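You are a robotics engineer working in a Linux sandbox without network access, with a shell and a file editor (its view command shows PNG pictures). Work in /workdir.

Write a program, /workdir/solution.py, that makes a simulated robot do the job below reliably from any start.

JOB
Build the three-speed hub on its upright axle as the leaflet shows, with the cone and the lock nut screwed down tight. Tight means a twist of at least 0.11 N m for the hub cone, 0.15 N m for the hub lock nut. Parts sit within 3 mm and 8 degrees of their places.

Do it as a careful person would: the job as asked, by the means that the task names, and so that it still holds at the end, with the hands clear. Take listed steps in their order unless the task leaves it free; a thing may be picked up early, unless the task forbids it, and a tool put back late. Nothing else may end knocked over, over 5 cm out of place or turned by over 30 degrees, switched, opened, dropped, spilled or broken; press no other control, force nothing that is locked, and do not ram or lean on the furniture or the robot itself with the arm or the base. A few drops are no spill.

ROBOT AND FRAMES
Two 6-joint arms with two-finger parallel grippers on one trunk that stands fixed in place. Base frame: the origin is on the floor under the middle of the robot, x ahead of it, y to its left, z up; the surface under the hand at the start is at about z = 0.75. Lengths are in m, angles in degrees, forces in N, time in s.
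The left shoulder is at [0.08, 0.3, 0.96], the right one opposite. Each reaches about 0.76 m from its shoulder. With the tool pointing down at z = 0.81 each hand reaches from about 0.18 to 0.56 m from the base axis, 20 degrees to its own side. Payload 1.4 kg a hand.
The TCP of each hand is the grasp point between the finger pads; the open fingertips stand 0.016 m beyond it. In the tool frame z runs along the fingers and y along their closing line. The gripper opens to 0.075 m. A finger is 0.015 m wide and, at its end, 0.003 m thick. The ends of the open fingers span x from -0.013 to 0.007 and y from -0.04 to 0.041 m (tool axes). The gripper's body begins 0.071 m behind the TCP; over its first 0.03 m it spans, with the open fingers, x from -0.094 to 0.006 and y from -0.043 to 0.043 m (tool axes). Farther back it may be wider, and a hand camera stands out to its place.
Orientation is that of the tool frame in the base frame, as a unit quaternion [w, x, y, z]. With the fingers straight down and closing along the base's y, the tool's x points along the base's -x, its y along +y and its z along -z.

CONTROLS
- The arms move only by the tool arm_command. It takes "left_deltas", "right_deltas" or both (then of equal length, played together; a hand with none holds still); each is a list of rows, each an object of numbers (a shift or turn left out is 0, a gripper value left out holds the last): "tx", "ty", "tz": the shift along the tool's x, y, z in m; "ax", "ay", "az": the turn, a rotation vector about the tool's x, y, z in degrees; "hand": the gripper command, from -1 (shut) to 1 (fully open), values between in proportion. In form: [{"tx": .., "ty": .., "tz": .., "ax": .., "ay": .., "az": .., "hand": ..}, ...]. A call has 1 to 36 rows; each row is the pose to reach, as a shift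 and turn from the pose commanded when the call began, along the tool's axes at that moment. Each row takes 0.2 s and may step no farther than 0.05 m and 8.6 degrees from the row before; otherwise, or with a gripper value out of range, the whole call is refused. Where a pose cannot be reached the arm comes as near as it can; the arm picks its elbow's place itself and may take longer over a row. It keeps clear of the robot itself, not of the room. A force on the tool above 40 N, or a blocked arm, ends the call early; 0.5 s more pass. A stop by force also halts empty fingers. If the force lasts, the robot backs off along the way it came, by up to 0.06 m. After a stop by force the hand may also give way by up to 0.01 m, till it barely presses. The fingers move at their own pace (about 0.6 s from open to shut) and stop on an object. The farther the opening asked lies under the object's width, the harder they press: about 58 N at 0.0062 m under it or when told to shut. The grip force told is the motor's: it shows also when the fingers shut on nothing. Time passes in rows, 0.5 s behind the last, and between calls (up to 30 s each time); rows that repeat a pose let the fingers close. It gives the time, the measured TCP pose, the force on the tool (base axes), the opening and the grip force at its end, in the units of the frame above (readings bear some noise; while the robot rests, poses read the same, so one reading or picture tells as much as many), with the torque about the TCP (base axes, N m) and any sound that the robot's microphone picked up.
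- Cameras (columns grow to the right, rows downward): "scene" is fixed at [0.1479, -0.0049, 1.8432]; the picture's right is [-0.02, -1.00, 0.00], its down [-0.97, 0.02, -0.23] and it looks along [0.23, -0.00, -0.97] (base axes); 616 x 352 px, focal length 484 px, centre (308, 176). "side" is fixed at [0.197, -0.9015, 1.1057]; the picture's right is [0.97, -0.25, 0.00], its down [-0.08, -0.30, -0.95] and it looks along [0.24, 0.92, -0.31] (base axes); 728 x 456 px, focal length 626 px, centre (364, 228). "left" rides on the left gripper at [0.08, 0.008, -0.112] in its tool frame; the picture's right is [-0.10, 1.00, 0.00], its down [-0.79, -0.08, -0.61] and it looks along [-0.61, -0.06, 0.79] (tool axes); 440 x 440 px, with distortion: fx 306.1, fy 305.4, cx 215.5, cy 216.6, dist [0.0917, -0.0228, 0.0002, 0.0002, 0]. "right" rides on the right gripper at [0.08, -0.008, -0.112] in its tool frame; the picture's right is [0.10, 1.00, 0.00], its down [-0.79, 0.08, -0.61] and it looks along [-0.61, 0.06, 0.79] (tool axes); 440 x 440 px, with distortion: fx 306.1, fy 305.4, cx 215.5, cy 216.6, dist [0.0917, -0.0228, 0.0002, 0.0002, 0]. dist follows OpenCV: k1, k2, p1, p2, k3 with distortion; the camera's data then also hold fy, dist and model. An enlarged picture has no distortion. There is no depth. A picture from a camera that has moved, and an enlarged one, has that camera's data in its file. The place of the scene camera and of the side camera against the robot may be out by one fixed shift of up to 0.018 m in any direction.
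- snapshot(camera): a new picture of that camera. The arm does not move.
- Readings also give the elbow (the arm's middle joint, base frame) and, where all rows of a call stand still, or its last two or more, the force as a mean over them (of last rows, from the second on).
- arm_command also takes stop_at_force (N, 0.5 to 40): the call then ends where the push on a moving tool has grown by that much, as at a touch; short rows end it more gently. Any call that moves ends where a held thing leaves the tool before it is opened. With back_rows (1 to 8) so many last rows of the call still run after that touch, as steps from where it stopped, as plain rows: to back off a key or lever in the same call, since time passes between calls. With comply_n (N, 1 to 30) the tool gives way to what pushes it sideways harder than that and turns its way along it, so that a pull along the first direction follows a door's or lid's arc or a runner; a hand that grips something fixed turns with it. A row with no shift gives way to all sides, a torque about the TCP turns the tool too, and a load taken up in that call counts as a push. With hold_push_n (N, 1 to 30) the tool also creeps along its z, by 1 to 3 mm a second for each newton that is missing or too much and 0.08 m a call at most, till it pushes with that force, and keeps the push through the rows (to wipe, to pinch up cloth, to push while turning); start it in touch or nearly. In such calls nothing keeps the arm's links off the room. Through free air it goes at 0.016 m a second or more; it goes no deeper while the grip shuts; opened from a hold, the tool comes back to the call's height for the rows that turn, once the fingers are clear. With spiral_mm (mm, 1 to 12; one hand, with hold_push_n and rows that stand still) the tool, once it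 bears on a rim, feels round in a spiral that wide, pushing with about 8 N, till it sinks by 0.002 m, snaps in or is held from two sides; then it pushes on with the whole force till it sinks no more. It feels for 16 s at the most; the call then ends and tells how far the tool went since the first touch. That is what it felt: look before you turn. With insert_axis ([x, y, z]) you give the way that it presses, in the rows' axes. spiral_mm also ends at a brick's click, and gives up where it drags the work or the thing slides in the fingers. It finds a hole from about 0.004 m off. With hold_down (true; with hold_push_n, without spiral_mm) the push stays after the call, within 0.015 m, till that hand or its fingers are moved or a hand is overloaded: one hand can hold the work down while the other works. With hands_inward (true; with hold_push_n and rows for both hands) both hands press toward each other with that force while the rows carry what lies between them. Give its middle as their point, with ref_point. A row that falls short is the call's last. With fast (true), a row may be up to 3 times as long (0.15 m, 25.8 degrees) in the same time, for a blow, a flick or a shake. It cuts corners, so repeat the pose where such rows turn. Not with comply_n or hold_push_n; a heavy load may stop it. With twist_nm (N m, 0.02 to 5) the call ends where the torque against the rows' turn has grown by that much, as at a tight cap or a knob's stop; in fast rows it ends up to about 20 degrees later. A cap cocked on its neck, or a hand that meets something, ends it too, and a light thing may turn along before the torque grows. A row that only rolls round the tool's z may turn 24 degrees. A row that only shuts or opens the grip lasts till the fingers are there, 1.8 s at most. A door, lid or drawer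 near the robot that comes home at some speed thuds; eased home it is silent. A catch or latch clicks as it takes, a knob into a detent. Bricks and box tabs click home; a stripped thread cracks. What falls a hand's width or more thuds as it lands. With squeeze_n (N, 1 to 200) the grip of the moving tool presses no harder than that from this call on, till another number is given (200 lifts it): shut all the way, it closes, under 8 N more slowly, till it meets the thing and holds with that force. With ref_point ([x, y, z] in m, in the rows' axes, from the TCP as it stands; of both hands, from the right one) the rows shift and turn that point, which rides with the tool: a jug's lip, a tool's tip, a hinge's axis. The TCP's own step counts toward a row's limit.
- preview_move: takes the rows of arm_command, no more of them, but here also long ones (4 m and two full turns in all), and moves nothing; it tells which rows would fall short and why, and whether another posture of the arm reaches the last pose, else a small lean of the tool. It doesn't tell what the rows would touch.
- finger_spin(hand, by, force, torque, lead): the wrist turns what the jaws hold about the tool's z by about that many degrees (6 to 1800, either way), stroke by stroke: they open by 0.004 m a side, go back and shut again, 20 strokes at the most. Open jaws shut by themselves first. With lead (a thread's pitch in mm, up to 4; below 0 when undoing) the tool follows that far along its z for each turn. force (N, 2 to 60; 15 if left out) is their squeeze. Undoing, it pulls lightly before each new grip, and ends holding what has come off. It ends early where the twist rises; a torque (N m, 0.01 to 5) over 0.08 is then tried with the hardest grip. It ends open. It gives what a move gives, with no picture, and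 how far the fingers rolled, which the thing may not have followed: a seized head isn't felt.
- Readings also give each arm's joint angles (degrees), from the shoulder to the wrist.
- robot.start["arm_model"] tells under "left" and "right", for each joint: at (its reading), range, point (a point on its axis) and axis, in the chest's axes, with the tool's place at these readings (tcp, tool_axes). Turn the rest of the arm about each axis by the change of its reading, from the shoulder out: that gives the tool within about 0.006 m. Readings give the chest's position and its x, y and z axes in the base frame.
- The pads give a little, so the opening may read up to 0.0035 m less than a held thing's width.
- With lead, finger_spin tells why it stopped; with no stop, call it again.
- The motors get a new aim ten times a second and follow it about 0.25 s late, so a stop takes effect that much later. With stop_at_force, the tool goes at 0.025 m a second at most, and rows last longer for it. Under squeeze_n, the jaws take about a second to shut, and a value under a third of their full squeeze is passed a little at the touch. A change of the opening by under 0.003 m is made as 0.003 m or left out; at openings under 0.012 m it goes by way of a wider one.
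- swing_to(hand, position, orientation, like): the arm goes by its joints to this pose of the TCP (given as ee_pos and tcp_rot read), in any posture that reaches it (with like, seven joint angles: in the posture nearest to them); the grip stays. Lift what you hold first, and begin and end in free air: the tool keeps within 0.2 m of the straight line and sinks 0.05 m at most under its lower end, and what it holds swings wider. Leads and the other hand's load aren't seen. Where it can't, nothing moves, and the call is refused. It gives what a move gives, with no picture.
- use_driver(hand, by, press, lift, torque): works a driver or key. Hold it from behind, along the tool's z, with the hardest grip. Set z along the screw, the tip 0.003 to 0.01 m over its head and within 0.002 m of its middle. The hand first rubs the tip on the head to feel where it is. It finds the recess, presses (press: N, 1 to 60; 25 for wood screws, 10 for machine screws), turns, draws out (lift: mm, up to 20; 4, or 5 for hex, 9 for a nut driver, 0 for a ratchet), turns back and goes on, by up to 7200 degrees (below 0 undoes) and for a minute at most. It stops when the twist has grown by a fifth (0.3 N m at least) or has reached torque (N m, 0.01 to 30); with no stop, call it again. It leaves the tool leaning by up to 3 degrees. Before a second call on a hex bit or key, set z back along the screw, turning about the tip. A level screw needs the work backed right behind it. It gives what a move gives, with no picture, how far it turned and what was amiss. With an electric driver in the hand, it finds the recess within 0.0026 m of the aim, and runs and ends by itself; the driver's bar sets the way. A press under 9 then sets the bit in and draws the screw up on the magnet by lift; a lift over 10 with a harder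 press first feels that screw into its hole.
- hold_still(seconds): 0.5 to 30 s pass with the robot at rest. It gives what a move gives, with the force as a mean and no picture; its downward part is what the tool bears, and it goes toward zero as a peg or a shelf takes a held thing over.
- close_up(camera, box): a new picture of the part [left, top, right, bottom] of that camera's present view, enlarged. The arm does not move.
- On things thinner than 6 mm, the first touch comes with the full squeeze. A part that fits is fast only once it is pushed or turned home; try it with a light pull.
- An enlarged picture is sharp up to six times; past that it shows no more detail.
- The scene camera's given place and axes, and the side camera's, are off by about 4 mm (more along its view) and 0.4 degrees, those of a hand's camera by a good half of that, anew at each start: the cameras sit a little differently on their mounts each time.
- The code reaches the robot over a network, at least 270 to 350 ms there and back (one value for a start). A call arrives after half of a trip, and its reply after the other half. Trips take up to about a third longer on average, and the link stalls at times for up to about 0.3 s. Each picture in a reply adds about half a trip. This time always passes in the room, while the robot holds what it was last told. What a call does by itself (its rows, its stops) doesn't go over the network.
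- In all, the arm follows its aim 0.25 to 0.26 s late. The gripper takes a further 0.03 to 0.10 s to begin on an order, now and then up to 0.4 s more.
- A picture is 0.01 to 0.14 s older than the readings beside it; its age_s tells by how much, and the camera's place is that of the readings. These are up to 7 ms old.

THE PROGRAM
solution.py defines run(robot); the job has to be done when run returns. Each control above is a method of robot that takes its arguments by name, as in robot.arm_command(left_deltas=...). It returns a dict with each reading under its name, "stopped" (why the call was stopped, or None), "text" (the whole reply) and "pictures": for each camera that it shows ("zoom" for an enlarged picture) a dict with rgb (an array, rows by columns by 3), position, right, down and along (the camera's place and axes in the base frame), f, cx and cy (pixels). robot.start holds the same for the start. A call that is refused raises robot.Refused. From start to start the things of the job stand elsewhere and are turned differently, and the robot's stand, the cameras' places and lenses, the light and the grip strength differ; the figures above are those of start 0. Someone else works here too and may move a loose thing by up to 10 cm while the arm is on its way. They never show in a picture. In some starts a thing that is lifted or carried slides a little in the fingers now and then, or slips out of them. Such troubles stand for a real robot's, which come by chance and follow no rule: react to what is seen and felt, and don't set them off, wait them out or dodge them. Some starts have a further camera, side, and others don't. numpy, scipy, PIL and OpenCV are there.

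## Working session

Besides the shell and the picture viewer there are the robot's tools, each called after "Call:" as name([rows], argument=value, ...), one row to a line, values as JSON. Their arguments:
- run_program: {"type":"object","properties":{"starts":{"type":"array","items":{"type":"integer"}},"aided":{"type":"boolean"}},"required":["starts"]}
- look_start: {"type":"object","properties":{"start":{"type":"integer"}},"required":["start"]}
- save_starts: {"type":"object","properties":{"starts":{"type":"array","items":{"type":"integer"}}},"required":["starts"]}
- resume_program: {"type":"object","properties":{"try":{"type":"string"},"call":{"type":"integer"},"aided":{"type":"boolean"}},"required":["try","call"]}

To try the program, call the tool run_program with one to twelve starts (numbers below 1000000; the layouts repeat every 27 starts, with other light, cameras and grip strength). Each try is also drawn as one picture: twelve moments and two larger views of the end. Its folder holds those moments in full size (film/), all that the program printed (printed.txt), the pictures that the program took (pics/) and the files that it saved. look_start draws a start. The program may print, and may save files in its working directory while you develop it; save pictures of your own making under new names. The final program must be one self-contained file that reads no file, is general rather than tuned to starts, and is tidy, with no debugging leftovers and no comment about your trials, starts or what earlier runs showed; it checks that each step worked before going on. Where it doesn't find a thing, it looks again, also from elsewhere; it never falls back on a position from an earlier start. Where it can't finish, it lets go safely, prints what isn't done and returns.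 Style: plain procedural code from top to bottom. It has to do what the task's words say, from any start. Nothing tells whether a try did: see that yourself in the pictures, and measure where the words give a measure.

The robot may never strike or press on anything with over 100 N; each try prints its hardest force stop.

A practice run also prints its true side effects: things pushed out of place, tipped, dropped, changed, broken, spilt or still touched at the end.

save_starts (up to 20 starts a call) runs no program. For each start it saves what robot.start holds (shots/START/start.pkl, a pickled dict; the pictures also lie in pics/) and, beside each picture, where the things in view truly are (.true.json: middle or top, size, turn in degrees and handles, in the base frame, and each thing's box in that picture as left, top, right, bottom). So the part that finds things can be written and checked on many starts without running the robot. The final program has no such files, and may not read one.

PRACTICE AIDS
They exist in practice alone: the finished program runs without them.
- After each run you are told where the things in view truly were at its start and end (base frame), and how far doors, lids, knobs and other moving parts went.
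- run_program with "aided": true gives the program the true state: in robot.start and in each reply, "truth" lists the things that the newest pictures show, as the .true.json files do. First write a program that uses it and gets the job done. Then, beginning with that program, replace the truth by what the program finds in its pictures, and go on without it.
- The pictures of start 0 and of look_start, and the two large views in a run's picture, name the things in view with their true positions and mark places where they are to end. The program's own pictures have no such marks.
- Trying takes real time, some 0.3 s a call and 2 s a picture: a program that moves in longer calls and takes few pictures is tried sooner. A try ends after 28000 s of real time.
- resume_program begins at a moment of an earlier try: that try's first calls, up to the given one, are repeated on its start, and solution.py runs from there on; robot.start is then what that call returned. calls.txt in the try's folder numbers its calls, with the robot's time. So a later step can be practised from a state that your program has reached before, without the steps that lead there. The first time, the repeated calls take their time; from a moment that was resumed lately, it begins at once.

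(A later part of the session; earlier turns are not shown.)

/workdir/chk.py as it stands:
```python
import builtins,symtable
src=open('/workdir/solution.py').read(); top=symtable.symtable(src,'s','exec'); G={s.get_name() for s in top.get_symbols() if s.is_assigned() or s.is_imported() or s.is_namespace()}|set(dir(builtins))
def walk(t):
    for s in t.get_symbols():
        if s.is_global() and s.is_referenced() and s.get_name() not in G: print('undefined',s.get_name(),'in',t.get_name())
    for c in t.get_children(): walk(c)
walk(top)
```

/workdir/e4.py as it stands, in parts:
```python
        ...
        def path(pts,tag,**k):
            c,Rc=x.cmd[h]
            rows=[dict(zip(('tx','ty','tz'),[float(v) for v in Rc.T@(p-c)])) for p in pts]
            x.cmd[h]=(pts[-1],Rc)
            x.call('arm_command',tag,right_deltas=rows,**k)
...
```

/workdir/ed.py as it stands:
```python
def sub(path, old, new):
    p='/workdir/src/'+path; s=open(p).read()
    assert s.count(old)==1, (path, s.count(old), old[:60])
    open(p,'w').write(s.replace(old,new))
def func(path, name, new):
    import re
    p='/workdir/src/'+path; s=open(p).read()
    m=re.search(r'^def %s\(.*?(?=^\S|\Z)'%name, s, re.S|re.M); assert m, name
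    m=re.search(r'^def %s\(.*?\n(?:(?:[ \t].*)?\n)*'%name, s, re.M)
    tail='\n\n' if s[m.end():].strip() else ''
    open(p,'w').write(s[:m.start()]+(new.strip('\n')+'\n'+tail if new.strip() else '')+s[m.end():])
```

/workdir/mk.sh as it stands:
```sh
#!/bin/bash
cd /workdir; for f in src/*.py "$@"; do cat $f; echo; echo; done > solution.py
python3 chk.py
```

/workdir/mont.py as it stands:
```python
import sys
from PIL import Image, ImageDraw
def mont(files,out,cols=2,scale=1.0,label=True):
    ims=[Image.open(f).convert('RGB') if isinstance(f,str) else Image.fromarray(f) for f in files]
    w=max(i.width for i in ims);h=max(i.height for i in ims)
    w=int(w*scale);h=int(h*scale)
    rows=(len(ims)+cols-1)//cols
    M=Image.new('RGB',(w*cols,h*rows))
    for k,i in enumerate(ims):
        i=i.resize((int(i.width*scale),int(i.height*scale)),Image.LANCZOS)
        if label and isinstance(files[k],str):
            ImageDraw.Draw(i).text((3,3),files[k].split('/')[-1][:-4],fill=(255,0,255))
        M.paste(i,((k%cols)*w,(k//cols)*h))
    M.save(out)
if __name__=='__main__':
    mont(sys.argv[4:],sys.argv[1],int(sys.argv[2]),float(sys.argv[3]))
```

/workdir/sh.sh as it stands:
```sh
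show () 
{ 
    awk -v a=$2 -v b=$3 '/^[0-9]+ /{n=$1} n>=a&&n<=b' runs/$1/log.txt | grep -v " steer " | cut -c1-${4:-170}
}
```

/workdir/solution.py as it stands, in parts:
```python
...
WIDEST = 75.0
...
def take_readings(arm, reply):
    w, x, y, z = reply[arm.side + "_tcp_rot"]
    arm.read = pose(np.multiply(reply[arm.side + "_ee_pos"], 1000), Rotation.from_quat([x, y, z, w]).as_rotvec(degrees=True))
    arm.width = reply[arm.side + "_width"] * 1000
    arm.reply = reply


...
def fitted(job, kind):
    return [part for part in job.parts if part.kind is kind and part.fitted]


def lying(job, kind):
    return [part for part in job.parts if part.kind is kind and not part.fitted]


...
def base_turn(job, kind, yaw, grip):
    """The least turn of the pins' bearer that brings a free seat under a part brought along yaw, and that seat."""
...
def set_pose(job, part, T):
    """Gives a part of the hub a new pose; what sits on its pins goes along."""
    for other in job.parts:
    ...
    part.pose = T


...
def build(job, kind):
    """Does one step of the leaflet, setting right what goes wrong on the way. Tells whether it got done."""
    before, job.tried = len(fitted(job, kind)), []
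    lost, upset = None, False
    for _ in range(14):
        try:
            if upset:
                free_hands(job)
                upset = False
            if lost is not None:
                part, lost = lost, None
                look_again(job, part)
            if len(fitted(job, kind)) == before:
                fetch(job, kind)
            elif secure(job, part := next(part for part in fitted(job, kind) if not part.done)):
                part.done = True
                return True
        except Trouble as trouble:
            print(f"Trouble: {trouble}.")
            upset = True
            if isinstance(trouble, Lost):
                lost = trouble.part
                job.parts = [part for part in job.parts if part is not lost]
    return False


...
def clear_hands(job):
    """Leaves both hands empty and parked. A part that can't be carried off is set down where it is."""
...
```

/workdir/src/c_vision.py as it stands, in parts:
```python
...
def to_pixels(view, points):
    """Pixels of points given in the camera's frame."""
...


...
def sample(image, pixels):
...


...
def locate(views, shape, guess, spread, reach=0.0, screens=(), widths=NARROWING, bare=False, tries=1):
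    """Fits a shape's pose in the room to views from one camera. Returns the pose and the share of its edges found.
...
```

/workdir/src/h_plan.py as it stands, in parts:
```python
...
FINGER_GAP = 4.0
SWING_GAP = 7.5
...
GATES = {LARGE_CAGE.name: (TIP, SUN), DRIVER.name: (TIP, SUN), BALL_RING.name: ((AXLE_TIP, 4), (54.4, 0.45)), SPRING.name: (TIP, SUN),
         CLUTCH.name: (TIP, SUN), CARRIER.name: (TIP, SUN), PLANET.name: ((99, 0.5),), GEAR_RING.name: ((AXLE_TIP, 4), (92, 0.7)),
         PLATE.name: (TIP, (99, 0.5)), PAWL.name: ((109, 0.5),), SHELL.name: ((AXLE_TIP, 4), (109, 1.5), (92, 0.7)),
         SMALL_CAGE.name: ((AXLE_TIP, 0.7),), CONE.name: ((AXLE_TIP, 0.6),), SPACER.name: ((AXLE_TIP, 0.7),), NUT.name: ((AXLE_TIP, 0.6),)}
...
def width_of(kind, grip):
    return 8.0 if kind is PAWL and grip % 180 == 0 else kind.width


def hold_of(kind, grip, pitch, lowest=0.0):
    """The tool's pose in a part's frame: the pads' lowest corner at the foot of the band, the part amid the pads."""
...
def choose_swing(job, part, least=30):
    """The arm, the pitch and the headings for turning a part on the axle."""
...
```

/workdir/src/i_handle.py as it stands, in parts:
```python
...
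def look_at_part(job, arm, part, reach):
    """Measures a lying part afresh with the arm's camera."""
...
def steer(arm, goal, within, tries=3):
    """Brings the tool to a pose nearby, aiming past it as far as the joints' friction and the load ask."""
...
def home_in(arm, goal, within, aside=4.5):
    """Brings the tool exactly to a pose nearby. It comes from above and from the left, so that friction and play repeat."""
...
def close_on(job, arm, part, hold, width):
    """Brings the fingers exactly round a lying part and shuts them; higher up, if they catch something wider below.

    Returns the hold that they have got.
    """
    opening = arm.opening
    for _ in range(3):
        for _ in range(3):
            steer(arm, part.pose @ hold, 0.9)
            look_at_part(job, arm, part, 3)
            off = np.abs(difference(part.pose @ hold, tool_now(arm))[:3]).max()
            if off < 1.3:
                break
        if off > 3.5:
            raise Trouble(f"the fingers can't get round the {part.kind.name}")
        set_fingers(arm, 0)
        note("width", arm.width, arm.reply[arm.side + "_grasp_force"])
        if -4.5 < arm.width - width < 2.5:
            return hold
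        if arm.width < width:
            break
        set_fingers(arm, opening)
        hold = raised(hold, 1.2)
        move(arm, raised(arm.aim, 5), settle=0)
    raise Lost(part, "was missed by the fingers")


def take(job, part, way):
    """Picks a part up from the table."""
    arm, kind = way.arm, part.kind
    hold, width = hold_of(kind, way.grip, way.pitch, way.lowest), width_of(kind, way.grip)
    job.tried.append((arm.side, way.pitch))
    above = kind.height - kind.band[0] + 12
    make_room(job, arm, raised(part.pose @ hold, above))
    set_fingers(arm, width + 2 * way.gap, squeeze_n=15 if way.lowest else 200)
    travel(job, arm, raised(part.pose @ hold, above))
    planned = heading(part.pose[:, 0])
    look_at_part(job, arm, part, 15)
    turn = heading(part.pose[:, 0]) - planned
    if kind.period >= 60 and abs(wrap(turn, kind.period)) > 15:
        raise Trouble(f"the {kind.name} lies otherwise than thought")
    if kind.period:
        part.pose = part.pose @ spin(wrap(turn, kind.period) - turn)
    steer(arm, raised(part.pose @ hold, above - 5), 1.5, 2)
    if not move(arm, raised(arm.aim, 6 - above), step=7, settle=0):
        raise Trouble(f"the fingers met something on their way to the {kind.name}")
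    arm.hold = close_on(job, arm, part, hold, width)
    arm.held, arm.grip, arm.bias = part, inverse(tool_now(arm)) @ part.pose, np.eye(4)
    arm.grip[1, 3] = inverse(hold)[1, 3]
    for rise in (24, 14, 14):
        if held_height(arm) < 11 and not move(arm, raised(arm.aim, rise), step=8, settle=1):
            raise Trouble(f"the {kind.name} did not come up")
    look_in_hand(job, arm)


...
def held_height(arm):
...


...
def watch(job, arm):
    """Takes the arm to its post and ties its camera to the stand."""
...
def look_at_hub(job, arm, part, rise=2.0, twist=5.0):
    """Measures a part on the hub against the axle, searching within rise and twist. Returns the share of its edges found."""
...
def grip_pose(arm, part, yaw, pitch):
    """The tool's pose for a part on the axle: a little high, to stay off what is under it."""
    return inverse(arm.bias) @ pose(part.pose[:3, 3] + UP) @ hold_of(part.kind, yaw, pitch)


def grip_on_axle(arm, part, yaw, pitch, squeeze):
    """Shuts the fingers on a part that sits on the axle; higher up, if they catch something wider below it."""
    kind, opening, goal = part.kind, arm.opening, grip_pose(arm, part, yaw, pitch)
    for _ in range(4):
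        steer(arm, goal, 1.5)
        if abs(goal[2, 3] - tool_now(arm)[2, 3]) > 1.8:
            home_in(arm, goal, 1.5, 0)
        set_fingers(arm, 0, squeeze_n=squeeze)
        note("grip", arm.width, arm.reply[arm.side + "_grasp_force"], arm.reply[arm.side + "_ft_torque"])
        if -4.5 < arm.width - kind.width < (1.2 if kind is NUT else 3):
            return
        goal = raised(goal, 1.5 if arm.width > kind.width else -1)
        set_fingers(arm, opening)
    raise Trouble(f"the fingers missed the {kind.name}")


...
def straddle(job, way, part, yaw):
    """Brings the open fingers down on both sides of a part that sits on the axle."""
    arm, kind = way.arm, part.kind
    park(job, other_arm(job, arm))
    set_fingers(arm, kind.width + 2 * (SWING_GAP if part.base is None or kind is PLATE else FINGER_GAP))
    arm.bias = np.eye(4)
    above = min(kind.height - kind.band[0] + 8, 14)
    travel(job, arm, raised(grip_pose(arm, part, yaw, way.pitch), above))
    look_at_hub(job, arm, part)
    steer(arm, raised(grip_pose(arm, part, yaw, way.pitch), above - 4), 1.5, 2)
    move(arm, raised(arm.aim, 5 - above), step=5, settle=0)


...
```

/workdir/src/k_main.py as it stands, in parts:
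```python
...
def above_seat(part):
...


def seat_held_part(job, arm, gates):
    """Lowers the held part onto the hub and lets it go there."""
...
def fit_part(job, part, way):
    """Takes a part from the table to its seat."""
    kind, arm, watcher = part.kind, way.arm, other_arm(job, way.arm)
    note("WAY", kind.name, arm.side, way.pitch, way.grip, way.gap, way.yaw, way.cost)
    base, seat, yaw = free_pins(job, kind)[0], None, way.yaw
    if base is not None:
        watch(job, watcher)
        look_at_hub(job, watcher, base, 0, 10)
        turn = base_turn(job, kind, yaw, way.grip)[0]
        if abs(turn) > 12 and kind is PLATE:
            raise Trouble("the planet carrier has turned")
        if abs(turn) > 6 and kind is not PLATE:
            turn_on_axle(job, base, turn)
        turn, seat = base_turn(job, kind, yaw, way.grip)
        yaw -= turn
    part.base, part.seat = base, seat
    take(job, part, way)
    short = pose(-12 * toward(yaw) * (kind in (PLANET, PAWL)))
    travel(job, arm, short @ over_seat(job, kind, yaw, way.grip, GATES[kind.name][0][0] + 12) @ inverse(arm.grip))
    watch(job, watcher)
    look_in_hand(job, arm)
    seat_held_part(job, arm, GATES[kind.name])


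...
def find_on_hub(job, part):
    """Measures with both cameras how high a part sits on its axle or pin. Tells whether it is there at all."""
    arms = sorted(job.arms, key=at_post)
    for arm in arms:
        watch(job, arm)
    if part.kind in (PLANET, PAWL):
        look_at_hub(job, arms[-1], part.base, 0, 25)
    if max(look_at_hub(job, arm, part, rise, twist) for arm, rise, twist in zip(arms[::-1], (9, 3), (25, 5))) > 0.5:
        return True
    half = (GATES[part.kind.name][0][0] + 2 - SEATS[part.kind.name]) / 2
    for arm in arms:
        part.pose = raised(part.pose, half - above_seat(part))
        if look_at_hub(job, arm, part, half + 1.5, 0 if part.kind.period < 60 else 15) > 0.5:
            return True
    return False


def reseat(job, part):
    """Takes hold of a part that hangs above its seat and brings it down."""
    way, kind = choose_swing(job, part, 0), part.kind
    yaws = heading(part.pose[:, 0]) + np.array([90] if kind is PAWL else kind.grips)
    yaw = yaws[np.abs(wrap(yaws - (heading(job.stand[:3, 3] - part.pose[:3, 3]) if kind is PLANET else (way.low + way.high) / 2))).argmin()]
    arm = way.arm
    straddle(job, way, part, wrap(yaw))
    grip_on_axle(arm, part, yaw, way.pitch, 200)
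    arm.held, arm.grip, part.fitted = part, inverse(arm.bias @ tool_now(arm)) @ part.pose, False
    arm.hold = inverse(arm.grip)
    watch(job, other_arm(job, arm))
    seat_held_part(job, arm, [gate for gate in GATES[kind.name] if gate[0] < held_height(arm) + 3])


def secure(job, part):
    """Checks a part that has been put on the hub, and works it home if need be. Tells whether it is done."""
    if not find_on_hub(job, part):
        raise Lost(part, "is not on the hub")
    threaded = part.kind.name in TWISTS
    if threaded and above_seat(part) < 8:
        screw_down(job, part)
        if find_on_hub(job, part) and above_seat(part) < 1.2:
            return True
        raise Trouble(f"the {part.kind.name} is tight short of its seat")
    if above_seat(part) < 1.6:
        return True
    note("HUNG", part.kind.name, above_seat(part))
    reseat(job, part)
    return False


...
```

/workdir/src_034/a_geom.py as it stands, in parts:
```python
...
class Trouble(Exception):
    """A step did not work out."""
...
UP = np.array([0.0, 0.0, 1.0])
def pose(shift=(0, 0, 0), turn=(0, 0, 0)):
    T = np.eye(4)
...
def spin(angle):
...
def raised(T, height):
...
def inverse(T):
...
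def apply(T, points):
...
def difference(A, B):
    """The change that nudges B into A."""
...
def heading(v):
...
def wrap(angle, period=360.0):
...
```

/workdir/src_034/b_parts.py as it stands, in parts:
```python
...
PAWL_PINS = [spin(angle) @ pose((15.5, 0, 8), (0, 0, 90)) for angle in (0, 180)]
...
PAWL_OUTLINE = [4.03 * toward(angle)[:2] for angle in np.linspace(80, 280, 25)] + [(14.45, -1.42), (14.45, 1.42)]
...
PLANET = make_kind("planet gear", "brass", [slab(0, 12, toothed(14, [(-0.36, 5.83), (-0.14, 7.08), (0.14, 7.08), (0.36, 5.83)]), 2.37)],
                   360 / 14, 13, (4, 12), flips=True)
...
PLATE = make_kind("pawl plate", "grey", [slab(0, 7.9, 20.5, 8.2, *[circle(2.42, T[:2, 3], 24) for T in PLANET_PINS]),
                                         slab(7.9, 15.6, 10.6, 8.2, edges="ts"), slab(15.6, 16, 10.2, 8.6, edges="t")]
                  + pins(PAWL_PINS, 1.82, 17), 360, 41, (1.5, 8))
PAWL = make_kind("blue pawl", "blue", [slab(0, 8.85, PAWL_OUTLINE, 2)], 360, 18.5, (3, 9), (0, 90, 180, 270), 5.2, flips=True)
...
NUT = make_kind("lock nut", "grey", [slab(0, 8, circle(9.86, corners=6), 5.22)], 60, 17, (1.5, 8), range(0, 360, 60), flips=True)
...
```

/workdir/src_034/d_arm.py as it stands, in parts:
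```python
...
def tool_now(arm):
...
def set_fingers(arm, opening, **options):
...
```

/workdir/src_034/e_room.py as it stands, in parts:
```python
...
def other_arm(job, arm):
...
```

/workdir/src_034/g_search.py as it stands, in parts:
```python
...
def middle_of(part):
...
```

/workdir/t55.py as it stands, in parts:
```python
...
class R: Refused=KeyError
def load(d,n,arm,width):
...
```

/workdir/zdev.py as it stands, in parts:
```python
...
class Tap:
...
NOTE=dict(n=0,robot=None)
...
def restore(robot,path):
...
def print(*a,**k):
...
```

```bash
cd /workdir && cat > tmp/e_a.py <<'E'
from ed import *
sub('h_plan.py','''    return 8.0 if kind is PAWL and grip % 180 == 0 else kind.width''','''    return 8.0 if kind is PAWL and abs(wrap(grip, 180)) < 45 else kind.width''')
sub('i_handle.py','''        for _ in range(3):
            steer(arm, part.pose @ hold, 0.9)
            look_at_part(job, arm, part, 3)
            off = np.abs(difference(part.pose @ hold, tool_now(arm))[:3]).max()
            if off < 1.3:
                break
''','''        for allowed in (1.3, 1.3, 2, 2, 2.5, 3.5):
            steer(arm, part.pose @ hold, 0.9)
            if np.abs(difference(part.pose @ hold, tool_now(arm))[:3]).max() > 2:
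                home_in(arm, part.pose @ hold, 1.2, 0)
            look_at_part(job, arm, part, 3)
            off = np.abs(difference(part.pose @ hold, tool_now(arm))[:3]).max()
            if off < allowed:
                break
''')
sub('i_handle.py','''    planned = heading(part.pose[:, 0])
    look_at_part(job, arm, part, 15)
    turn = heading(part.pose[:, 0]) - planned
''','''    planned = part.pose
    look_at_part(job, arm, part, 15)
    turn = heading(part.pose[:, 0]) - heading(planned[:, 0])
''')
sub('i_handle.py','''    arm.hold = close_on(job, arm, part, hold, width)
''','''    try:
        arm.hold = close_on(job, arm, part, hold, width)
    except Trouble:
        part.pose = planned
        raise
''')
sub('i_handle.py','''pose(part.pose[:3, 3] + UP) @ hold_of(part.kind, yaw, pitch)
''','''pose(middle_of(part) + (-part.kind.middle, 0, 1)) @ hold_of(part.kind, yaw, pitch)
''')
sub('i_handle.py','''    kind, opening, goal = part.kind, arm.opening, grip_pose(arm, part, yaw, pitch)
''','''    kind, opening, goal = part.kind, arm.opening, grip_pose(arm, part, yaw, pitch)
    width = width_of(kind, yaw - heading(part.pose[:, 0]))
''')
sub('i_handle.py','''        if -4.5 < arm.width - kind.width < (1.2 if kind is NUT else 3):
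            return
        goal = raised(goal, 1.5 if arm.width > kind.width else -1)
''','''        if -4.5 < arm.width - width < (1.2 if kind is NUT else 3):
            return
        goal = raised(goal, 1.5 if arm.width > width else -1)
''')
sub('i_handle.py','''    set_fingers(arm, kind.width + 2 * (SWING_GAP if part.base is None or kind is PLATE else FINGER_GAP))
''','''    set_fingers(arm, width_of(kind, yaw - heading(part.pose[:, 0])) + 2 * (FINGER_GAP if kind in (PLANET, PAWL) else SWING_GAP))
''')
sub('k_main.py','''    part.base, part.seat = base, seat
''','''    part.base, part.seat, part.way = base, seat, SimpleNamespace(arm=arm, pitch=way.pitch, low=yaw, high=yaw)
''')
sub('k_main.py','''        if look_at_hub(job, arm, part, half + 1.5, 0 if part.kind.period < 60 else 15) > 0.5:
            return True
    return False
''','''        if look_at_hub(job, arm, part, half + 1.5, 0 if part.kind.period < 60 else 15) > 0.5:
            return True
    if part.kind is PAWL:
        part.pose = raised(part.pose, 1.5 - above_seat(part))
        return any(look_at_hub(job, arm, part, 1.5, 180) > 0.5 for arm in arms)
    return False


def askew(part):
    """Tells whether a pawl has swung out from between its stops."""
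    return part.kind is PAWL and abs(wrap(heading(part.pose[:, 0]) - heading((part.base.pose @ part.seat)[:, 0]))) > 12
''')
func('k_main.py','reseat','''
def reseat(job, part):
    """Takes hold of a part that hangs above its seat and brings it down; one that sits askew is taken off again."""
    kind = part.kind
    way = part.way if kind in (PLANET, PAWL) else choose_swing(job, part, 0)
    arm, yaws = way.arm, wrap(heading(part.pose[:, 0]) + np.array(kind.grips))
    yaw = yaws[np.abs(wrap(yaws - (way.low + way.high) / 2)).argmin()]
    straddle(job, way, part, yaw)
    grip_on_axle(arm, part, yaw, way.pitch, 200)
    arm.held, arm.grip, part.fitted = part, inverse(arm.bias @ tool_now(arm)) @ part.pose, False
    arm.hold = inverse(arm.grip)
    if askew(part):
        raise Trouble(f"the {kind.name} sits askew")
    watch(job, other_arm(job, arm))
    seat_held_part(job, arm, [gate for gate in GATES[kind.name] if gate[0] < held_height(arm) + 3])
''')
sub('k_main.py','''    if above_seat(part) < 1.6:
''','''    if above_seat(part) < 1.6 and not askew(part):
''')
E
python3 -c "import sys; sys.path.insert(0,'/workdir'); exec(open('tmp/e_a.py').read())" && grep -n "SimpleNamespace(kind=" src/*.py | cut -c1-200; cat src/f_survey.py
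```

```text
src/g_search.py:114:            parts.append(SimpleNamespace(kind=kind, pose=T, score=found * (0.5 + 0.5 * fill), fitted=False, done=False, base=None, seat=None))
src/h_plan.py:205:    hub = [SimpleNamespace(kind=kind, pose=raised(job.stand, SEATS[kind.name])) for kind in ORDER[:due]]
# ---------------------------------------------------------------- learning the arms' errors from the fingers and the stand

def grey_of(view):
    """The tint that a grey thing has in this camera, taken from the gripper's body in a whole picture."""
    return np.median(tints(view)[400:430, 150:280, :2].reshape(-1, 2), 0)


def find_fingers(arm):
    """Measures where the camera truly sits against the open fingers."""
    rims, frame = finger_rims(arm.width)
    views = [snapshot(arm)]
    views += [close_up(arm, apply(views[0].tool, (6, sign * (arm.width / 2 + 4), 2)), 50, views[0].eye) for sign in (1, -1)]
    for view in views:
        view.eye = arm.stated_mount
    spread = (3, 3, 3, 0.05, 0.05, 0.05)
    rough = locate(views[:1], rims, frame, spread, reach=5, widths=(1, 0.5), bare=True)[0]
    fine, found = locate(views[1:], rims, rough, spread, widths=(0.7, 0.35, 0.17, 0.1), bare=True)
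    return frame @ inverse(fine) @ arm.stated_mount, found


def spot_stand(view, grey):
    """The middle of the stand's blue foot, roughly, or None."""
    tint = tints(view)[..., :2] - grey
    blue = cv2.morphologyEx(((tint[..., 0] < -0.13) & (tint[..., 1] < -0.13)).astype(np.uint8), cv2.MORPH_CLOSE, np.ones((9, 9)))
    count, labels, stats, _ = cv2.connectedComponentsWithStats(blue)
    for k in 1 + np.argsort(-stats[1:count, cv2.CC_STAT_AREA])[:3]:
        points = on_level(view, np.argwhere(labels == k)[:, ::-1], TABLE + 5)
        low, high = np.percentile(points[:, :2], (1, 99), axis=0)
        if (high - low > (50, 70)).all() and (high - low < 170).all():
            return pose((*(low + high) / 2, TABLE))
    return None


def fit_flaws(job):
    """Fits both arms' flaws and the stand's place to all sightings of the stand."""
    spread = np.r_[30, 30, 1, FLAW_SPREAD, FLAW_SPREAD]

    def unpack(x):
        return pose((*job.stand[:2, 3] + x[:2], TABLE), (0, 0, x[2])), dict(zip(("right", "left"), x[3:].reshape(2, -1) + USUAL_FLAWS))

    def misfit(x):
        stand, flaws = unpack(x)
        errors = [difference(inverse(flawed_pose(arm, joints, flaws[arm.side]) @ arm.mount) @ stand, seen)
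                  for arm, joints, seen in job.sightings]
        return np.r_[np.ravel(np.array(errors) / (0.7, 0.7, 0.7, 0.15, 0.15, 0.15)), x / spread]

    x = np.zeros(len(spread))
    for _ in range(3):
        now = misfit(x)
        slopes = np.array([misfit(x + step) - now for step in np.diag(spread) * 0.01]).T / 0.01
        x -= spread * np.linalg.lstsq(slopes, now, rcond=None)[0]
    job.stand, flaws = unpack(x)
    job.fixed_points = apply(job.stand, STAND_POINTS)
    for arm in job.arms:
        arm.flaws = flaws[arm.side]
        arm.aim = true_pose(arm, arm.command)


def sight_stand(job, arm, reach):
    """Looks at the stand and notes where the camera sees it."""
    view = snapshot(arm)
    guess = spot_stand(view, arm.grey) if reach > 20 else job.stand
    if guess is None:
        return False
    spread = (reach, reach, reach, 3, 3, 3)
    rough, found = max((locate([view], STAND + AXLE, guess @ spin(turn), spread, reach, widths=(6, 3, 1.5, 1)) for turn in ((-3, 0, 3) if reach > 8 else (0,))),
                       key=lambda fit: fit[1])
    near = close_up(arm, apply(rough, (0, 0, 45)), 210, view.eye)
    fine, found = locate([near], STAND + AXLE, rough, spread, widths=(1.5, 0.7, 0.4))
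    if found < 0.5:
        return False
    job.stand = pose((*fine[:2, 3], TABLE)) if job.stand is None else job.stand
    job.sightings.append((arm, solve_joints(arm, near.read)[0], inverse(near.eye) @ fine))
    return True


def calibrate(job):
    for arm in job.arms:
        arm.grey = grey_of(make_view(arm.robot.start["pictures"][arm.side]))
        arm.aim = pose((0, 0, 50)) @ arm.aim
        regain_command(arm)
        park(job, arm)
    for arm in job.arms:
        fits = [find_fingers(arm)]
        for heading_off, pitch in ((32, 20), (45, 20), (20, 25), (32, 8), (32, 35)):
            place = arm.points[0] * (1, 1, 0) + 290 * toward(-arm.outward * heading_off) + (0, 0, 990)
            travel(job, arm, tool_pose(place, -arm.outward * heading_off, pitch))
            fits.append(find_fingers(arm))
            arm.mount = max(fits, key=lambda fit: fit[1])[0]
            if sight_stand(job, arm, 25):
                break
        else:
            raise Trouble("the stand is nowhere to be seen")
        fit_flaws(job)
        target = apply(job.stand, (0, 0, 30))
        for turn, pitch, distance in ((-30, 20, 300), (-40, 45, 300), (0, 42, 290), (35, 42, 300), (30, 20, 280), (0, 10, 330)):
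            yaw = bearing(arm, target) + turn
            poses = (viewpoint(arm, target, yaw, pitch + more, distance, -0.4) for more in range(0, 30, 5))
            goal = next((T for T in poses if reaches(arm, T) and plan_route(job, arm, arm.aim, T)), None)
            if goal is not None:
                travel(job, arm, goal)
                if sight_stand(job, arm, 12):
                    fit_flaws(job)
        park(job, arm)
```

```bash
cd /workdir && python3 - <<'E'
import sys; sys.path.insert(0,'/workdir')
from ed import *
sub('g_search.py','''            parts.append(SimpleNamespace(kind=kind, pose=T, score=found * (0.5 + 0.5 * fill), fitted=False, done=False, base=None, seat=None))''','''            parts.append(SimpleNamespace(kind=kind, pose=T, score=found * (0.5 + 0.5 * fill), fitted=False, done=False,
                                         base=None, seat=None, way=None))''')
E
grep -n "WAY blue\|RELAY blue\|FOUND blue\|CHECKPOINT 11" runs/035_start130/log.txt | head; sed -n '828,834p' runs/035_start130/calls.txt | cut -c1-250; ls runs/035_start130 | grep -v "^n[0-9]"; ls runs/035_start130 | grep "^n09[01]"
```

```text
41:84 113 FOUND blue pawl [270.27 -2.04] 101.17 0.55
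44:85 113 FOUND blue pawl [493.52 11.72] -124.53 0.72
485:CHECKPOINT 11 call 810 t 1230.5
486:810 1230 WAY blue pawl left 30 90 4.0 -23.33 4.77
566:966 1476 RELAY blue pawl left 20 180 4.0 [343.68 37.29] inf
575:993 1520 WAY blue pawl left 25 90 4.0 -23.33 4.42
661:1150 1788 WAY blue pawl left 35 90 4.0 -23.33 2.21
752:1314 2066 WAY blue pawl left 30 90 4.0 -23.33 2.3
845:1481 2343 WAY blue pawl left 40 90 4.0 -23.33 2.83
930:1639 2612 WAY blue pawl left 25 90 4.0 -23.33 2.92
828 1262.3 s swing_to
829 1266.3 s arm_command
830 1267.4 s swing_to
831 1269.2 s arm_command
832 1273.3 s arm_command
833 1273.6 s close_up
834 1275.7 s arm_command
calls.txt
cp_0.pkl
cp_1.pkl
cp_10.pkl
cp_11.pkl
cp_2.pkl
cp_3.pkl
cp_4.pkl
cp_5.pkl
cp_6.pkl
cp_7.pkl
cp_8.pkl
cp_9.pkl
film
film.png
log.txt
pics
printed.txt
solution.py
n0900_hub.jpg
n0901_hub.jpg
n0902_hub.jpg
n0903_hub.jpg
n0910_anchor.jpg
n0913_anchor.jpg
n0914_hub.jpg
n0915_hub.jpg
n0916_hub.jpg
n0917_hub.jpg
n0918_hub.jpg
```

```bash
cd /workdir && cat > x12.py <<'E'
CALL=869; HEAD=-114.6; Z=101.8
def run(robot):
    cv2.setNumThreads(1)
    now=robot.start
    robot=Tap(robot); NOTE['robot']=robot; t0=time.time()
    try:
        job=restore(robot,'/workdir/runs/035_start130/cp_11.pkl'); robot.n=CALL
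        for a in job.arms:
            take_readings(a,now); a.command=a.read; a.aim=tool_now(a); a.adrift=True; a.opening=WIDEST
        plate=fitted(job,PLATE)[0]; set_pose(job,plate,pose(plate.pose[:3,3],(0,0,149.4)))
        pawl=min(lying(job,PAWL),key=lambda p:np.linalg.norm(p.pose[:2,3]-(493,11)))
        left=job.arms[1]
        pawl.base=plate; pawl.seat=base_turn(job,PAWL,-24.6,90)[1]; pawl.fitted=True
        pawl.way=SimpleNamespace(arm=left,pitch=30,low=-24.6,high=-24.6)
        pawl.pose=plate.pose@pawl.seat
        job.tried=[]
        ORIG=len(fitted(job,PAWL))
        globals()['BEFORE']=0
        print('built',build(job,PAWL))
        print('built',build(job,PAWL))
        clear_hands(job)
    except Exception: print(traceback.format_exc()[-1200:])
    print('calls',robot.n,'wall',round(time.time()-t0),'in calls',round(robot.wall),'cpu',round(time.process_time()))
E
./mk.sh zdev.py x12.py; sed -i 's/before, job.tried = len(fitted(job, kind)), \[\]/before, job.tried = sum(p.done for p in fitted(job, kind)), []/' solution.py; grep -n "before, job.tried" solution.py
```

```text
2218:    before, job.tried = sum(p.done for p in fitted(job, kind)), []
```

Call:
resume_program(try="035_start130", call=869)

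```text
start 130: the program ran to its end; ended at 1645 s after 213 calls; force stops 0; side effects: none; picture: runs/036_start130/film.png
truly, at the start (base frame, m): large hub ball cage middle [0.43, -0.136, 0.753], turned 38.0 degrees; sprocket driver middle [0.306, 0.203, 0.762], turned 38.0 degrees; brass ball ring middle [0.458, 0.25, 0.756], turned -106.0 degrees; red clutch spring middle [0.375, -0.137, 0.754], turned 144.0 degrees; sliding clutch middle [0.505, -0.057, 0.754], turned 61.0 degrees; planet carrier middle [0.343, 0.364, 0.764], turned -44.0 degrees; toothed gear ring middle [0.54, -0.348, 0.771], turned 29.0 degrees; pawl plate middle [0.395, 0.155, 0.759], turned 165.0 degrees; hub shell middle [0.561, -0.447, 0.792], turned 52.0 degrees; small hub ball cage middle [0.519, -0.199, 0.753], turned -120.0 degrees; green axle spacer middle [0.472, -0.372, 0.754], turned 133.0 degrees; planet gear middle [0.505, -0.106, 0.756], turned 180.0 degrees; planet gear middle [0.241, 0.046, 0.756], turned -52.0 degrees; planet gear middle [0.429, 0.1, 0.756], turned -96.0 degrees; hub cone middle [0.443, -0.256, 0.755], turned 23.0 degrees; hub lock nut middle [0.274, -0.162, 0.754], turned -159.0 degrees
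truly, at the end (base frame, m): large hub ball cage middle [0.445, -0.055, 0.782], turned 27.0 degrees; sprocket driver middle [0.445, -0.055, 0.793], turned 68.0 degrees; brass ball ring middle [0.444, -0.055, 0.795], turned -119.0 degrees; sliding clutch middle [0.445, -0.055, 0.819], turned -170.0 degrees; planet carrier middle [0.445, -0.055, 0.836], turned -31.0 degrees; toothed gear ring middle [0.445, -0.055, 0.822], turned 52.0 degrees; pawl plate middle [0.445, -0.055, 0.851], turned -30.0 degrees; hub shell middle [0.561, -0.447, 0.792], turned 52.0 degrees; small hub ball cage middle [0.519, -0.199, 0.753], turned -120.0 degrees; green axle spacer middle [0.472, -0.372, 0.754], turned 133.0 degrees; planet gear middle [0.452, -0.042, 0.837], turned 23.0 degrees; planet gear middle [0.43, -0.054, 0.837], turned 29.0 degrees; planet gear middle [0.452, -0.067, 0.837], turned -26.0 degrees; blue pawl middle [0.428, -0.052, 0.855], turned 149.0 degrees; blue pawl middle [0.461, -0.058, 0.855], turned -33.0 degrees; hub cone middle [0.443, -0.256, 0.755], turned 23.0 degrees
```

```bash
cd /workdir && . ./sh.sh; show 036_start130 869 990 150 | grep -v "measure\|anchor\|adrift" | head -50; tail -3 runs/036_start130/log.txt
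```

```text
874 1331 hub pawl plate [-0.49 0.3 91.91 0.54 149.5] [0.36 -0.1 -0.2] [0.65 0.8]
875 1331 hub blue pawl [-13.91 8.1 102.48 5.17 -116.3] [0.41 -0.06 0.08] [0.76 0.79]
876 1331 hub blue pawl [-13.6 8.24 101.84 3.71 -114.78] [-0.12 0.21 -0.33] [0.71 0.85]
876 1331 HUNG blue pawl 2.14
882 1344 hub blue pawl [-13.53 8.09 102.07 5.97 -116.92] [0.73 0.65 0.15] [0.76 0.66]
888 1352 grip 17.2 49.8 [-0.02, 0.01, 0.01]
891 1356 lower 102.07
898 1366 hub pawl plate [-0.36 0.15 92.26 0.38 149.31] [0.19 0.14 -0.26] [0.66 0.79]
899 1366 hub blue pawl [-13.74 8.04 102.55 5.13 -115.53] [0.1 0.11 -0.19] [0.78 0.78]
900 1366 hub blue pawl [-13.38 8.14 102.31 3.7 -113.38] [0.08 0.09 0.07] [0.72 0.82]
900 1366 HUNG blue pawl 2.61
905 1377 hub blue pawl [-13.36 8.11 102.18 5.88 -116.53] [0.74 0.73 0.34] [0.77 0.67]
910 1384 grip 17.2 50.4 [-0.03, -0.02, -0.01]
916 1392 lower 101.18 [-0.1 -0.2 102. 2.5] [-0.4 -0.7 102.1 1.2] [0.1 -0.5 101.7 4.2]
924 1402 hub pawl plate [-0.17 -0.24 91.71 0.46 151.03] [0.04 0.27 -0.6] [0.64 0.78]
925 1402 hub blue pawl [-13.78 7.18 102.39 4.9 -113.9] [0.01 0.26 -0.23] [0.76 0.79]
926 1402 hub blue pawl [-13.72 7.07 102.04 3.92 -113.16] [-0.16 0.28 -0.26] [0.73 0.83]
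926 1402 HUNG blue pawl 2.34
931 1414 hub blue pawl [-13.52 6.93 102.11 5.83 -114.7] [0.86 0.63 0.32] [0.77 0.64]
936 1421 grip 17.2 49.5 [-0.04, 0.01, -0.04]
939 1425 lower 102.11
946 1434 hub pawl plate [-0.27 -0.28 91.89 0.43 151.14] [0.14 0.34 -0.54] [0.66 0.78]
947 1434 hub blue pawl [-13.89 7.1 102.4 4.93 -113.73] [-0.01 0.27 -0.26] [0.77 0.79]
948 1434 hub blue pawl [-13.76 7.06 101.94 4.05 -112.58] [-0.14 0.25 -0.26] [0.73 0.84]
948 1434 HUNG blue pawl 2.24
953 1446 hub blue pawl [-13.56 6.94 102.13 5.84 -114.69] [0.82 0.84 0.44] [0.77 0.62]
958 1453 grip 17.2 50.3 [-0.05, 0.02, 0.0]
961 1457 lower 102.13
968 1466 hub pawl plate [-0.28 -0.47 92.04 0.39 152.12] [0.37 0.35 -0.26] [0.71 0.8]
969 1466 hub blue pawl [-13.99 6.71 99.65 0.26 -113.56] [0.11 0.17 -0.08] [0.82 0.77]
970 1466 hub blue pawl [-14.18 6.46 99.42 0.79 -110.65] [-0.02 -0.02 0.01] [0.84 0.83]
built True
971 1466 preview right [268.64 -2.36 768.] 11.17 0.0 4 right hand would fall short: row 3, 4 (row 3: the arm would meet the other arm; short by 0.047 
972 1466 preview left [268.64 -2.36 768.] 11.17 0.0 4 every row is in reach
973 1466 preview right [269.42 -2.21 768.99] 11.17 -10.0 4 right hand would fall short: row 3, 4 (row 3: the arm would meet the other arm; short by 0.
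974 1466 preview left [269.42 -2.21 768.99] 11.17 -10.0 5 every row is in reach
975 1466 preview left [335.89 42.07 769.15] -15.0 20.0 3 every row is in reach
976 1466 preview left [335.89 39.87 769.15] 15.0 20.0 4 every row is in reach
976 1466 RELAY blue pawl left 20 180 4.0 [345.02 42.32] inf
981 1482 look left blue pawl 0.81 [1.29 -1.76 1.02 -0.2 -0.02 -0.09]
987 1489 look left blue pawl 0.9 [0.72 0.64 0.38 -0.15 0.02 0.18]
988 1491 width 6.8 49.8
990 1493 hand left blue pawl 0.85 [0.24 -1.21 -0.94 -0.35 -0.31 -0.92]
1078 1634 hub blue pawl [-13.84 7.92 99.56 0.7 -111.44] [0.07 0.01 0.11] [0.87 0.81]
built True
calls 1082 wall 516 in calls 499 cpu 19
```

```bash
cd /workdir && ls runs/036_start130/pics | head -20; python3 mont.py m.png 3 0.9 runs/036_start130/pics/{875,876,882,899,900,970}_zoom.png 2>&1 | tail -1
```

```text
1003_zoom.json
1003_zoom.png
1009_zoom.json
1009_zoom.png
1010_zoom.json
1010_zoom.png
1011_zoom.json
1011_zoom.png
1013_zoom.json
1013_zoom.png
1018_zoom.json
1018_zoom.png
1026_zoom.json
1026_zoom.png
1032_zoom.json
1032_zoom.png
1033_zoom.json
1033_zoom.png
1034_zoom.json
1034_zoom.png
FileNotFoundError: [Errno 2] No such file or directory: 'runs/036_start130/pics/875_zoom.png'
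```

```bash
cd /workdir && ls runs/036_start130/pics | grep png | sort -n | head -30 | tr '\n' ' '; cd runs/036_start130; python3 - <<'E'
import cv2,numpy as np,glob
fs=['n0875_hub.jpg','n0876_hub.jpg','n0882_hub.jpg','n0969_hub.jpg','n0970_hub.jpg','n0968_hub.jpg']
ims=[cv2.resize(cv2.imread(f)[100:380,80:360],None,fx=1.7,fy=1.7,interpolation=cv2.INTER_CUBIC) for f in fs]
cv2.imwrite('/workdir/m.png',np.vstack([np.hstack(ims[:3]),np.hstack(ims[3:])]))
E
```

```text
932_zoom.png 936_zoom.png 937_zoom.png 938_zoom.png 939_zoom.png 945_zoom.png 954_zoom.png 961_zoom.png 962_zoom.png 963_zoom.png 964_zoom.png 969_zoom.png 977_zoom.png 987_zoom.png 988_zoom.png 989_zoom.png 990_zoom.png 995_zoom.png 1003_zoom.png 1009_zoom.png 1010_zoom.png 1011_zoom.png 1013_zoom.png 1018_zoom.png 1026_zoom.png 1032_zoom.png 1033_zoom.png 1034_zoom.png 1035_zoom.png 1046_zoom.png 
```

View /workdir/m.png

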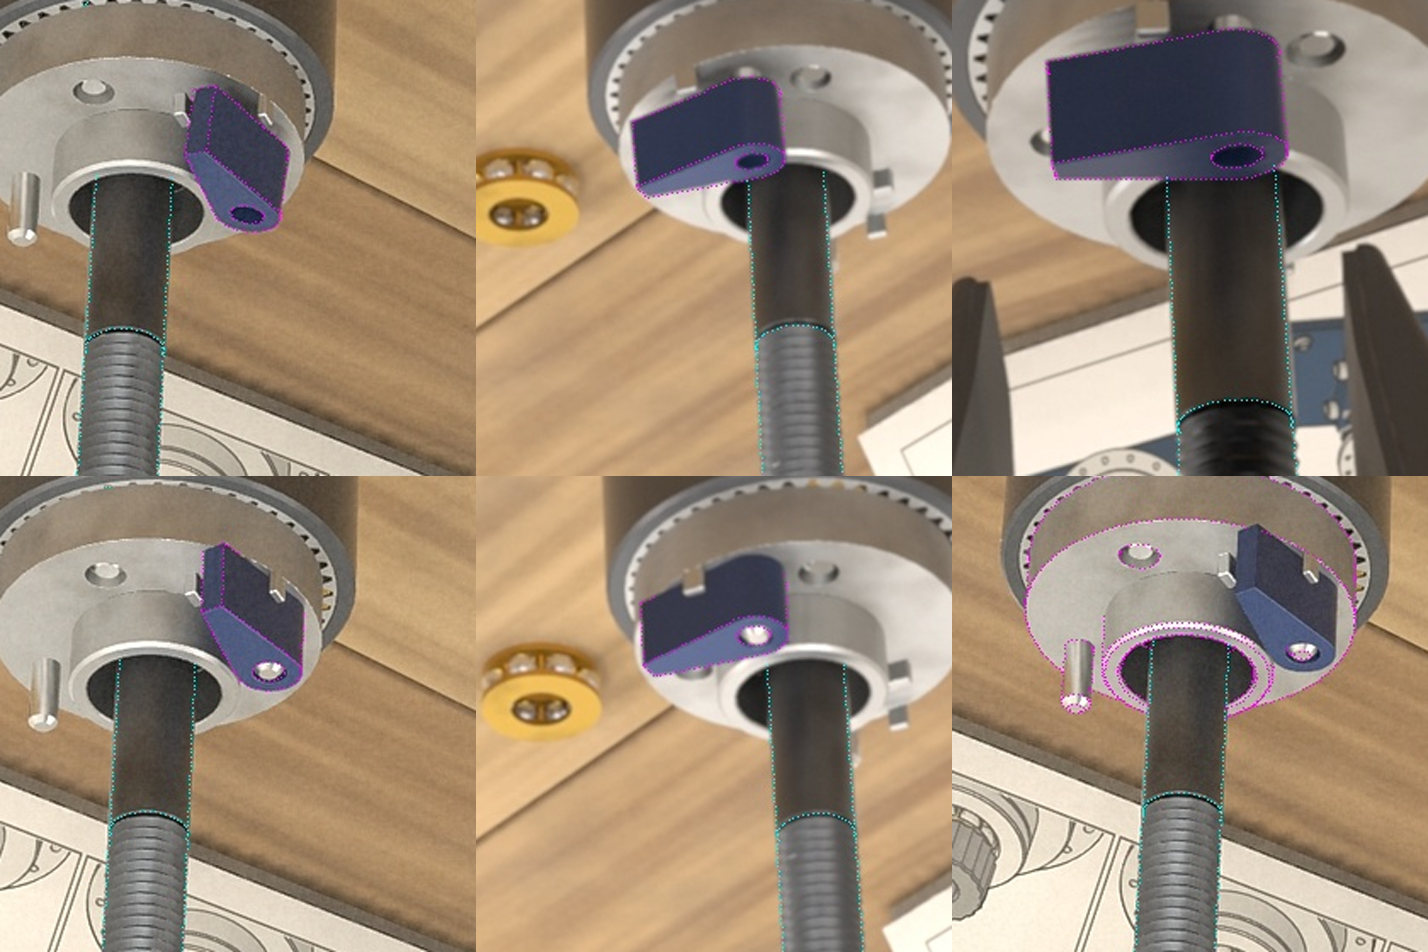

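```bash
cd /workdir && cat t55.py; grep -n "pawl plate" runs/035_start130/log.txt | head -8 | cut -c1-150; cat src/c_vision.py | sed -n 1,75p
```

```text
import sys,glob,re,json
exec(open('solution.py').read())
import builtins; print=builtins.print
class R: Refused=KeyError
def load(d,n,arm,width):
    calls=[int(l.split()[0]) for l in open(d+'/calls.txt') if 'close_up' in l or 'snapshot' in l]
    fs=sorted((f for f in os.listdir(d+'/pics') if f.endswith('png') and not f.startswith('000')),key=lambda f:int(f.split('_')[0]))
    f=d+'/pics/'+fs[calls.index(n)]
    j=json.load(open(f[:-3]+'json')); j['rgb']=cv2.imread(f)[...,::-1].copy()
    arm.width=width; return placed(arm,j)
def dataset(kind,runs):
    out=[]
    for d in runs:
        try: job=restore(R(),d+'/cp_0.pkl')
        except Exception: continue
        L=open(d+'/log.txt').read().split('\n')
        ks=[k for k,l in enumerate(L) if f'WAY {kind.name}' in l]
        if not ks: continue
        w=L[ks[0]].split(kind.name)[1].split(); arm=[a for a in job.arms if a.side==w[0]][0]
        looks,hands=[],[]
        for l in L[ks[0]+1:]:
            if 'Trouble' in l or 'CHECK' in l or ' measure ' in l: break
            if ' look ' in l: looks.append(int(l.split()[0]))
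            if ' hand ' in l: hands.append(int(l.split()[0]))
        if len(hands)<2: continue
        part=[p for p in job.parts if p.kind is kind][0]
        out.append(dict(d=d,pose=part.pose,looks=[load(d,n,arm,kind.width+8) for n in (looks[0],looks[-1])],hands=[load(d,n,arm,kind.width-1) for n in hands[:2]]))
    return out
def test(D,shape,show=None,sp=(2,2,2,4,4,.01)):
    rows=[]; ims=[]
    for e in D:
        T1,f1=locate([e['looks'][0]],shape,e['pose'],(15,15,1,.3,.3,.01),15); T1=pose(T1[:3,3])
        T2,f2=locate([e['looks'][1]],shape,T1,(3,3,1,.3,.3,.01),3); T2=pose(T2[:3,3])
        g=inverse(e['looks'][1].tool)@T2; Ts=[T1,T2]; ch=[]
        for v in e['hands']:
            S,f=locate([v],shape,v.tool@g,sp,5); ch.append(difference(S,v.tool@g)); g=inverse(v.tool)@S; Ts.append(S)
        y=spin(-yaw_of(e['looks'][1].tool))[:3,:3]; y2=spin(-yaw_of(e['hands'][1].tool))[:3,:3]
        rows.append(np.r_[y@(T2-T1)[:3,3],y@ch[0][:3],(y@ch[0][3:])[:2],y2@ch[1][:3],(y2@ch[1][3:])[:2],T2[2,3]-750,f1,f2,f])
        if show: ims+=[overlay(v,[(shape,inverse(v.eye)@T,[v.hand])]) for v,T in zip(e['looks']+e['hands'],Ts)]
    if show: cv2.imwrite(show,np.vstack([np.hstack([cv2.resize(i,(380,380)) for i in ims[k:k+4]]) for k in range(0,16,4)])[...,::-1])
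    return np.array(rows)
if __name__=='__main__':
    D=dataset(SPRING,sorted(glob.glob('runs/030_start*')+glob.glob('runs/027_start*'))); print(len(D))
    def rep(name,shape,show=None):
        r=test(D,shape,show); print(name,'rms',np.sqrt((r[:,:13]**2).mean(0)).round(1),'mean',r[:,[0,3,5,7,13]].mean(0).round(1),r[:,14:].mean(0))
    rep('old',SPRING.shape)
    for H in (9,9.5,10,10.5,11):
        rep(H,[slab(0,0.6,10.3,9.4,edges='b'),slab(0.6,H-0.6,10.8,8.9,edges='s'),slab(H-0.6,H,10.3,9.4,edges='t')])
21:73 91 identify pawl plate 0.13 | lock nut 0.09 |
29:81 113 identify planet carrier 0.59 | pawl plate 0.29 |
35:83 113 identify planet gear 0.57 | pawl plate 0.57 |
37:83 113 identify pawl plate 0.57 | planet carrier 0.17 |
38:83 113 FOUND pawl plate [391.82 152.59] 164.18 0.57
455:757 1145 WAY pawl plate left 30 200 4.0 -63.33 4.45
457:761 1154 look left pawl plate 0.69 [1.58 0.31 0.54 0.11 -0.27 0.13]
460:766 1161 look left pawl plate 0.7 [0.09 -0.57 -0.01 0.12 -0.39 -0.12]
# ---------------------------------------------------------------- pictures

NARROWING = (1.0, 0.5, 0.25, 0.12)


def make_view(picture):
    """A picture without distortion, with its lens, its stated pose and its colour gradients."""
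    rgb, f, centre = picture["rgb"], picture["f"], np.array([picture["cx"], picture["cy"]]) - 0.5
    if "dist" in picture:
        lens = np.array([[f, 0, centre[0]], [0, picture["fy"], centre[1]], [0, 0, 1]])
        plain = np.array([[f, 0, centre[0]], [0, f, centre[1]], [0, 0, 1]])
        maps = cv2.initUndistortRectifyMap(lens, np.asarray(picture["dist"], float), None, plain, rgb.shape[1::-1], cv2.CV_32FC1)
        rgb = cv2.remap(rgb, *maps, cv2.INTER_LINEAR, borderMode=cv2.BORDER_REPLICATE)
    stated = np.eye(4)
    stated[:3, :3] = Rotation.from_matrix(np.c_[picture["right"], picture["down"], picture["along"]]).as_matrix()
    stated[:3, 3] = np.asarray(picture["position"]) * 1000
    tone = np.log(cv2.GaussianBlur(rgb.astype(np.float32), (0, 0), 0.9) + 20)
    grey = tone.mean(2, keepdims=True)
    tone = grey + 2.0 * (tone - grey)
    slopes = [cv2.Sobel(tone, cv2.CV_32F, *d, ksize=3) / 8 for d in ((1, 0), (0, 1))]
    tensor = np.dstack([(slopes[0] * slopes[0]).mean(2), (slopes[0] * slopes[1]).mean(2), (slopes[1] * slopes[1]).mean(2)])
    return SimpleNamespace(rgb=rgb, f=f, centre=centre, stated=stated, tensor=tensor)


def to_pixels(view, points):
    """Pixels of points given in the camera's frame."""
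    return points[..., :2] / np.maximum(points[..., 2:], 1.0) * view.f + view.centre


def to_rays(view, pixels):
    flat = (np.asarray(pixels, float) - view.centre) / view.f
    return np.concatenate([flat, np.ones(flat.shape[:-1] + (1,))], -1)


def sample(image, pixels):
    pixels = pixels.astype(np.float32)
    return cv2.remap(image, pixels[..., 0], pixels[..., 1], cv2.INTER_LINEAR, borderValue=0)


def edge_strength(view, pixels, normals):
    """0 to 1: how clearly an edge runs across the normals at the pixels (points by samples)."""
    xx, xy, yy = np.moveaxis(sample(view.tensor, pixels), -1, 0)
    nx, ny = normals[:, :1].astype(np.float32), normals[:, 1:].astype(np.float32)
    across = xx * nx * nx + 2 * xy * nx * ny + yy * ny * ny
    return np.sqrt(np.maximum(across - 3 * (xx + yy - across), 0))


def covered(screen, points, eye):
    """Which points are out of sight behind a screen: a shape, or a tuple of convex solids."""
    if isinstance(screen, tuple):
        return np.any([behind(solid, points, eye) for solid in screen], 0)
    return hidden(screen, points, eye)


def visible_edges(view, shape, T, screens=(), gap=3.0):
    """Edge points of a shape at pose T (camera frame) that are in the picture and behind none of the screens."""
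    eye = inverse(T)[:3, 3]
    depth = max(apply(T, (0, 0, (shape[0]["low"] + shape[-1]["high"]) / 2))[2], 50)
    points, directions = edge_points(shape, eye, gap * depth / view.f)
    pixels = to_pixels(view, apply(T, points))
    keep = ((pixels > 3) & (pixels < np.array(view.rgb.shape[1::-1]) - 4)).all(1)
    points, directions = points[keep], directions[keep]
    for screen, S in ((shape, T),) + tuple(screens):
        keep = ~covered(screen, apply(inverse(S) @ T, points), inverse(S)[:3, 3])
        points, directions = points[keep], directions[keep]
    return points, directions


def trace(view, T, points, directions):
    """Pixels and unit normals of edge points."""
    pixels = to_pixels(view, apply(T, points))
    along = unit(to_pixels(view, apply(T, points + 0.01 * directions)) - pixels)
    return pixels, np.c_[-along[:, 1], along[:, 0]]
```

```bash
cd /workdir && cat > t72.py <<'E'
exec(open('t55.py').read().split('def dataset')[0])
ims=[]
for d in ['runs/035_start130','runs/035_start116','runs/035_start120']:
    job=restore(R(),d+'/cp_0.pkl'); L=open(d+'/log.txt').read().split('\n')
    part=[p for p in job.parts if p.kind is PLATE][0]
    l=[l for l in L if ' look ' in l and 'pawl plate' in l][1]; n=int(l.split()[0]); arm=[a for a in job.arms if a.side==l.split()[3]][0]
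    v=load(d,n,arm,49)
    T,f=locate([v],PLATE.shape,part.pose,(15,15,1,.3,.3,5),15,tries=3); print(f,apply(inverse(T),v.eye[:3,3]))
    row=[]
    for z in (8,11):
        g=np.stack(np.meshgrid(np.arange(-22,22,.1),np.arange(22,-22,-.1),[z]),-1)[:,:,0]
        im=sample(v.rgb,to_pixels(v,apply(inverse(v.eye)@T,g))).copy()
        for S in PAWL_PINS:
            for a,c in ((6,(255,0,255)),):
                o=apply(S@spin(a),np.c_[PAWL_OUTLINE,np.zeros(len(PAWL_OUTLINE))]); cv2.polylines(im,[np.c_[(o[:,0]+22)*10,(22-o[:,1])*10].round().astype(np.int32)],True,c,1)
        row.append(im)
    ims.append(np.vstack(row))
cv2.imwrite('m.png',np.hstack(ims)[...,::-1])
E
python3 t72.py
```

```text
0.6951810671799276 [125.99  37.71  76.1 ]
0.7021682962836122 [121.33 -31.42  75.29]
0.7399211000882067 [-123.71  -35.28   73.63]
```

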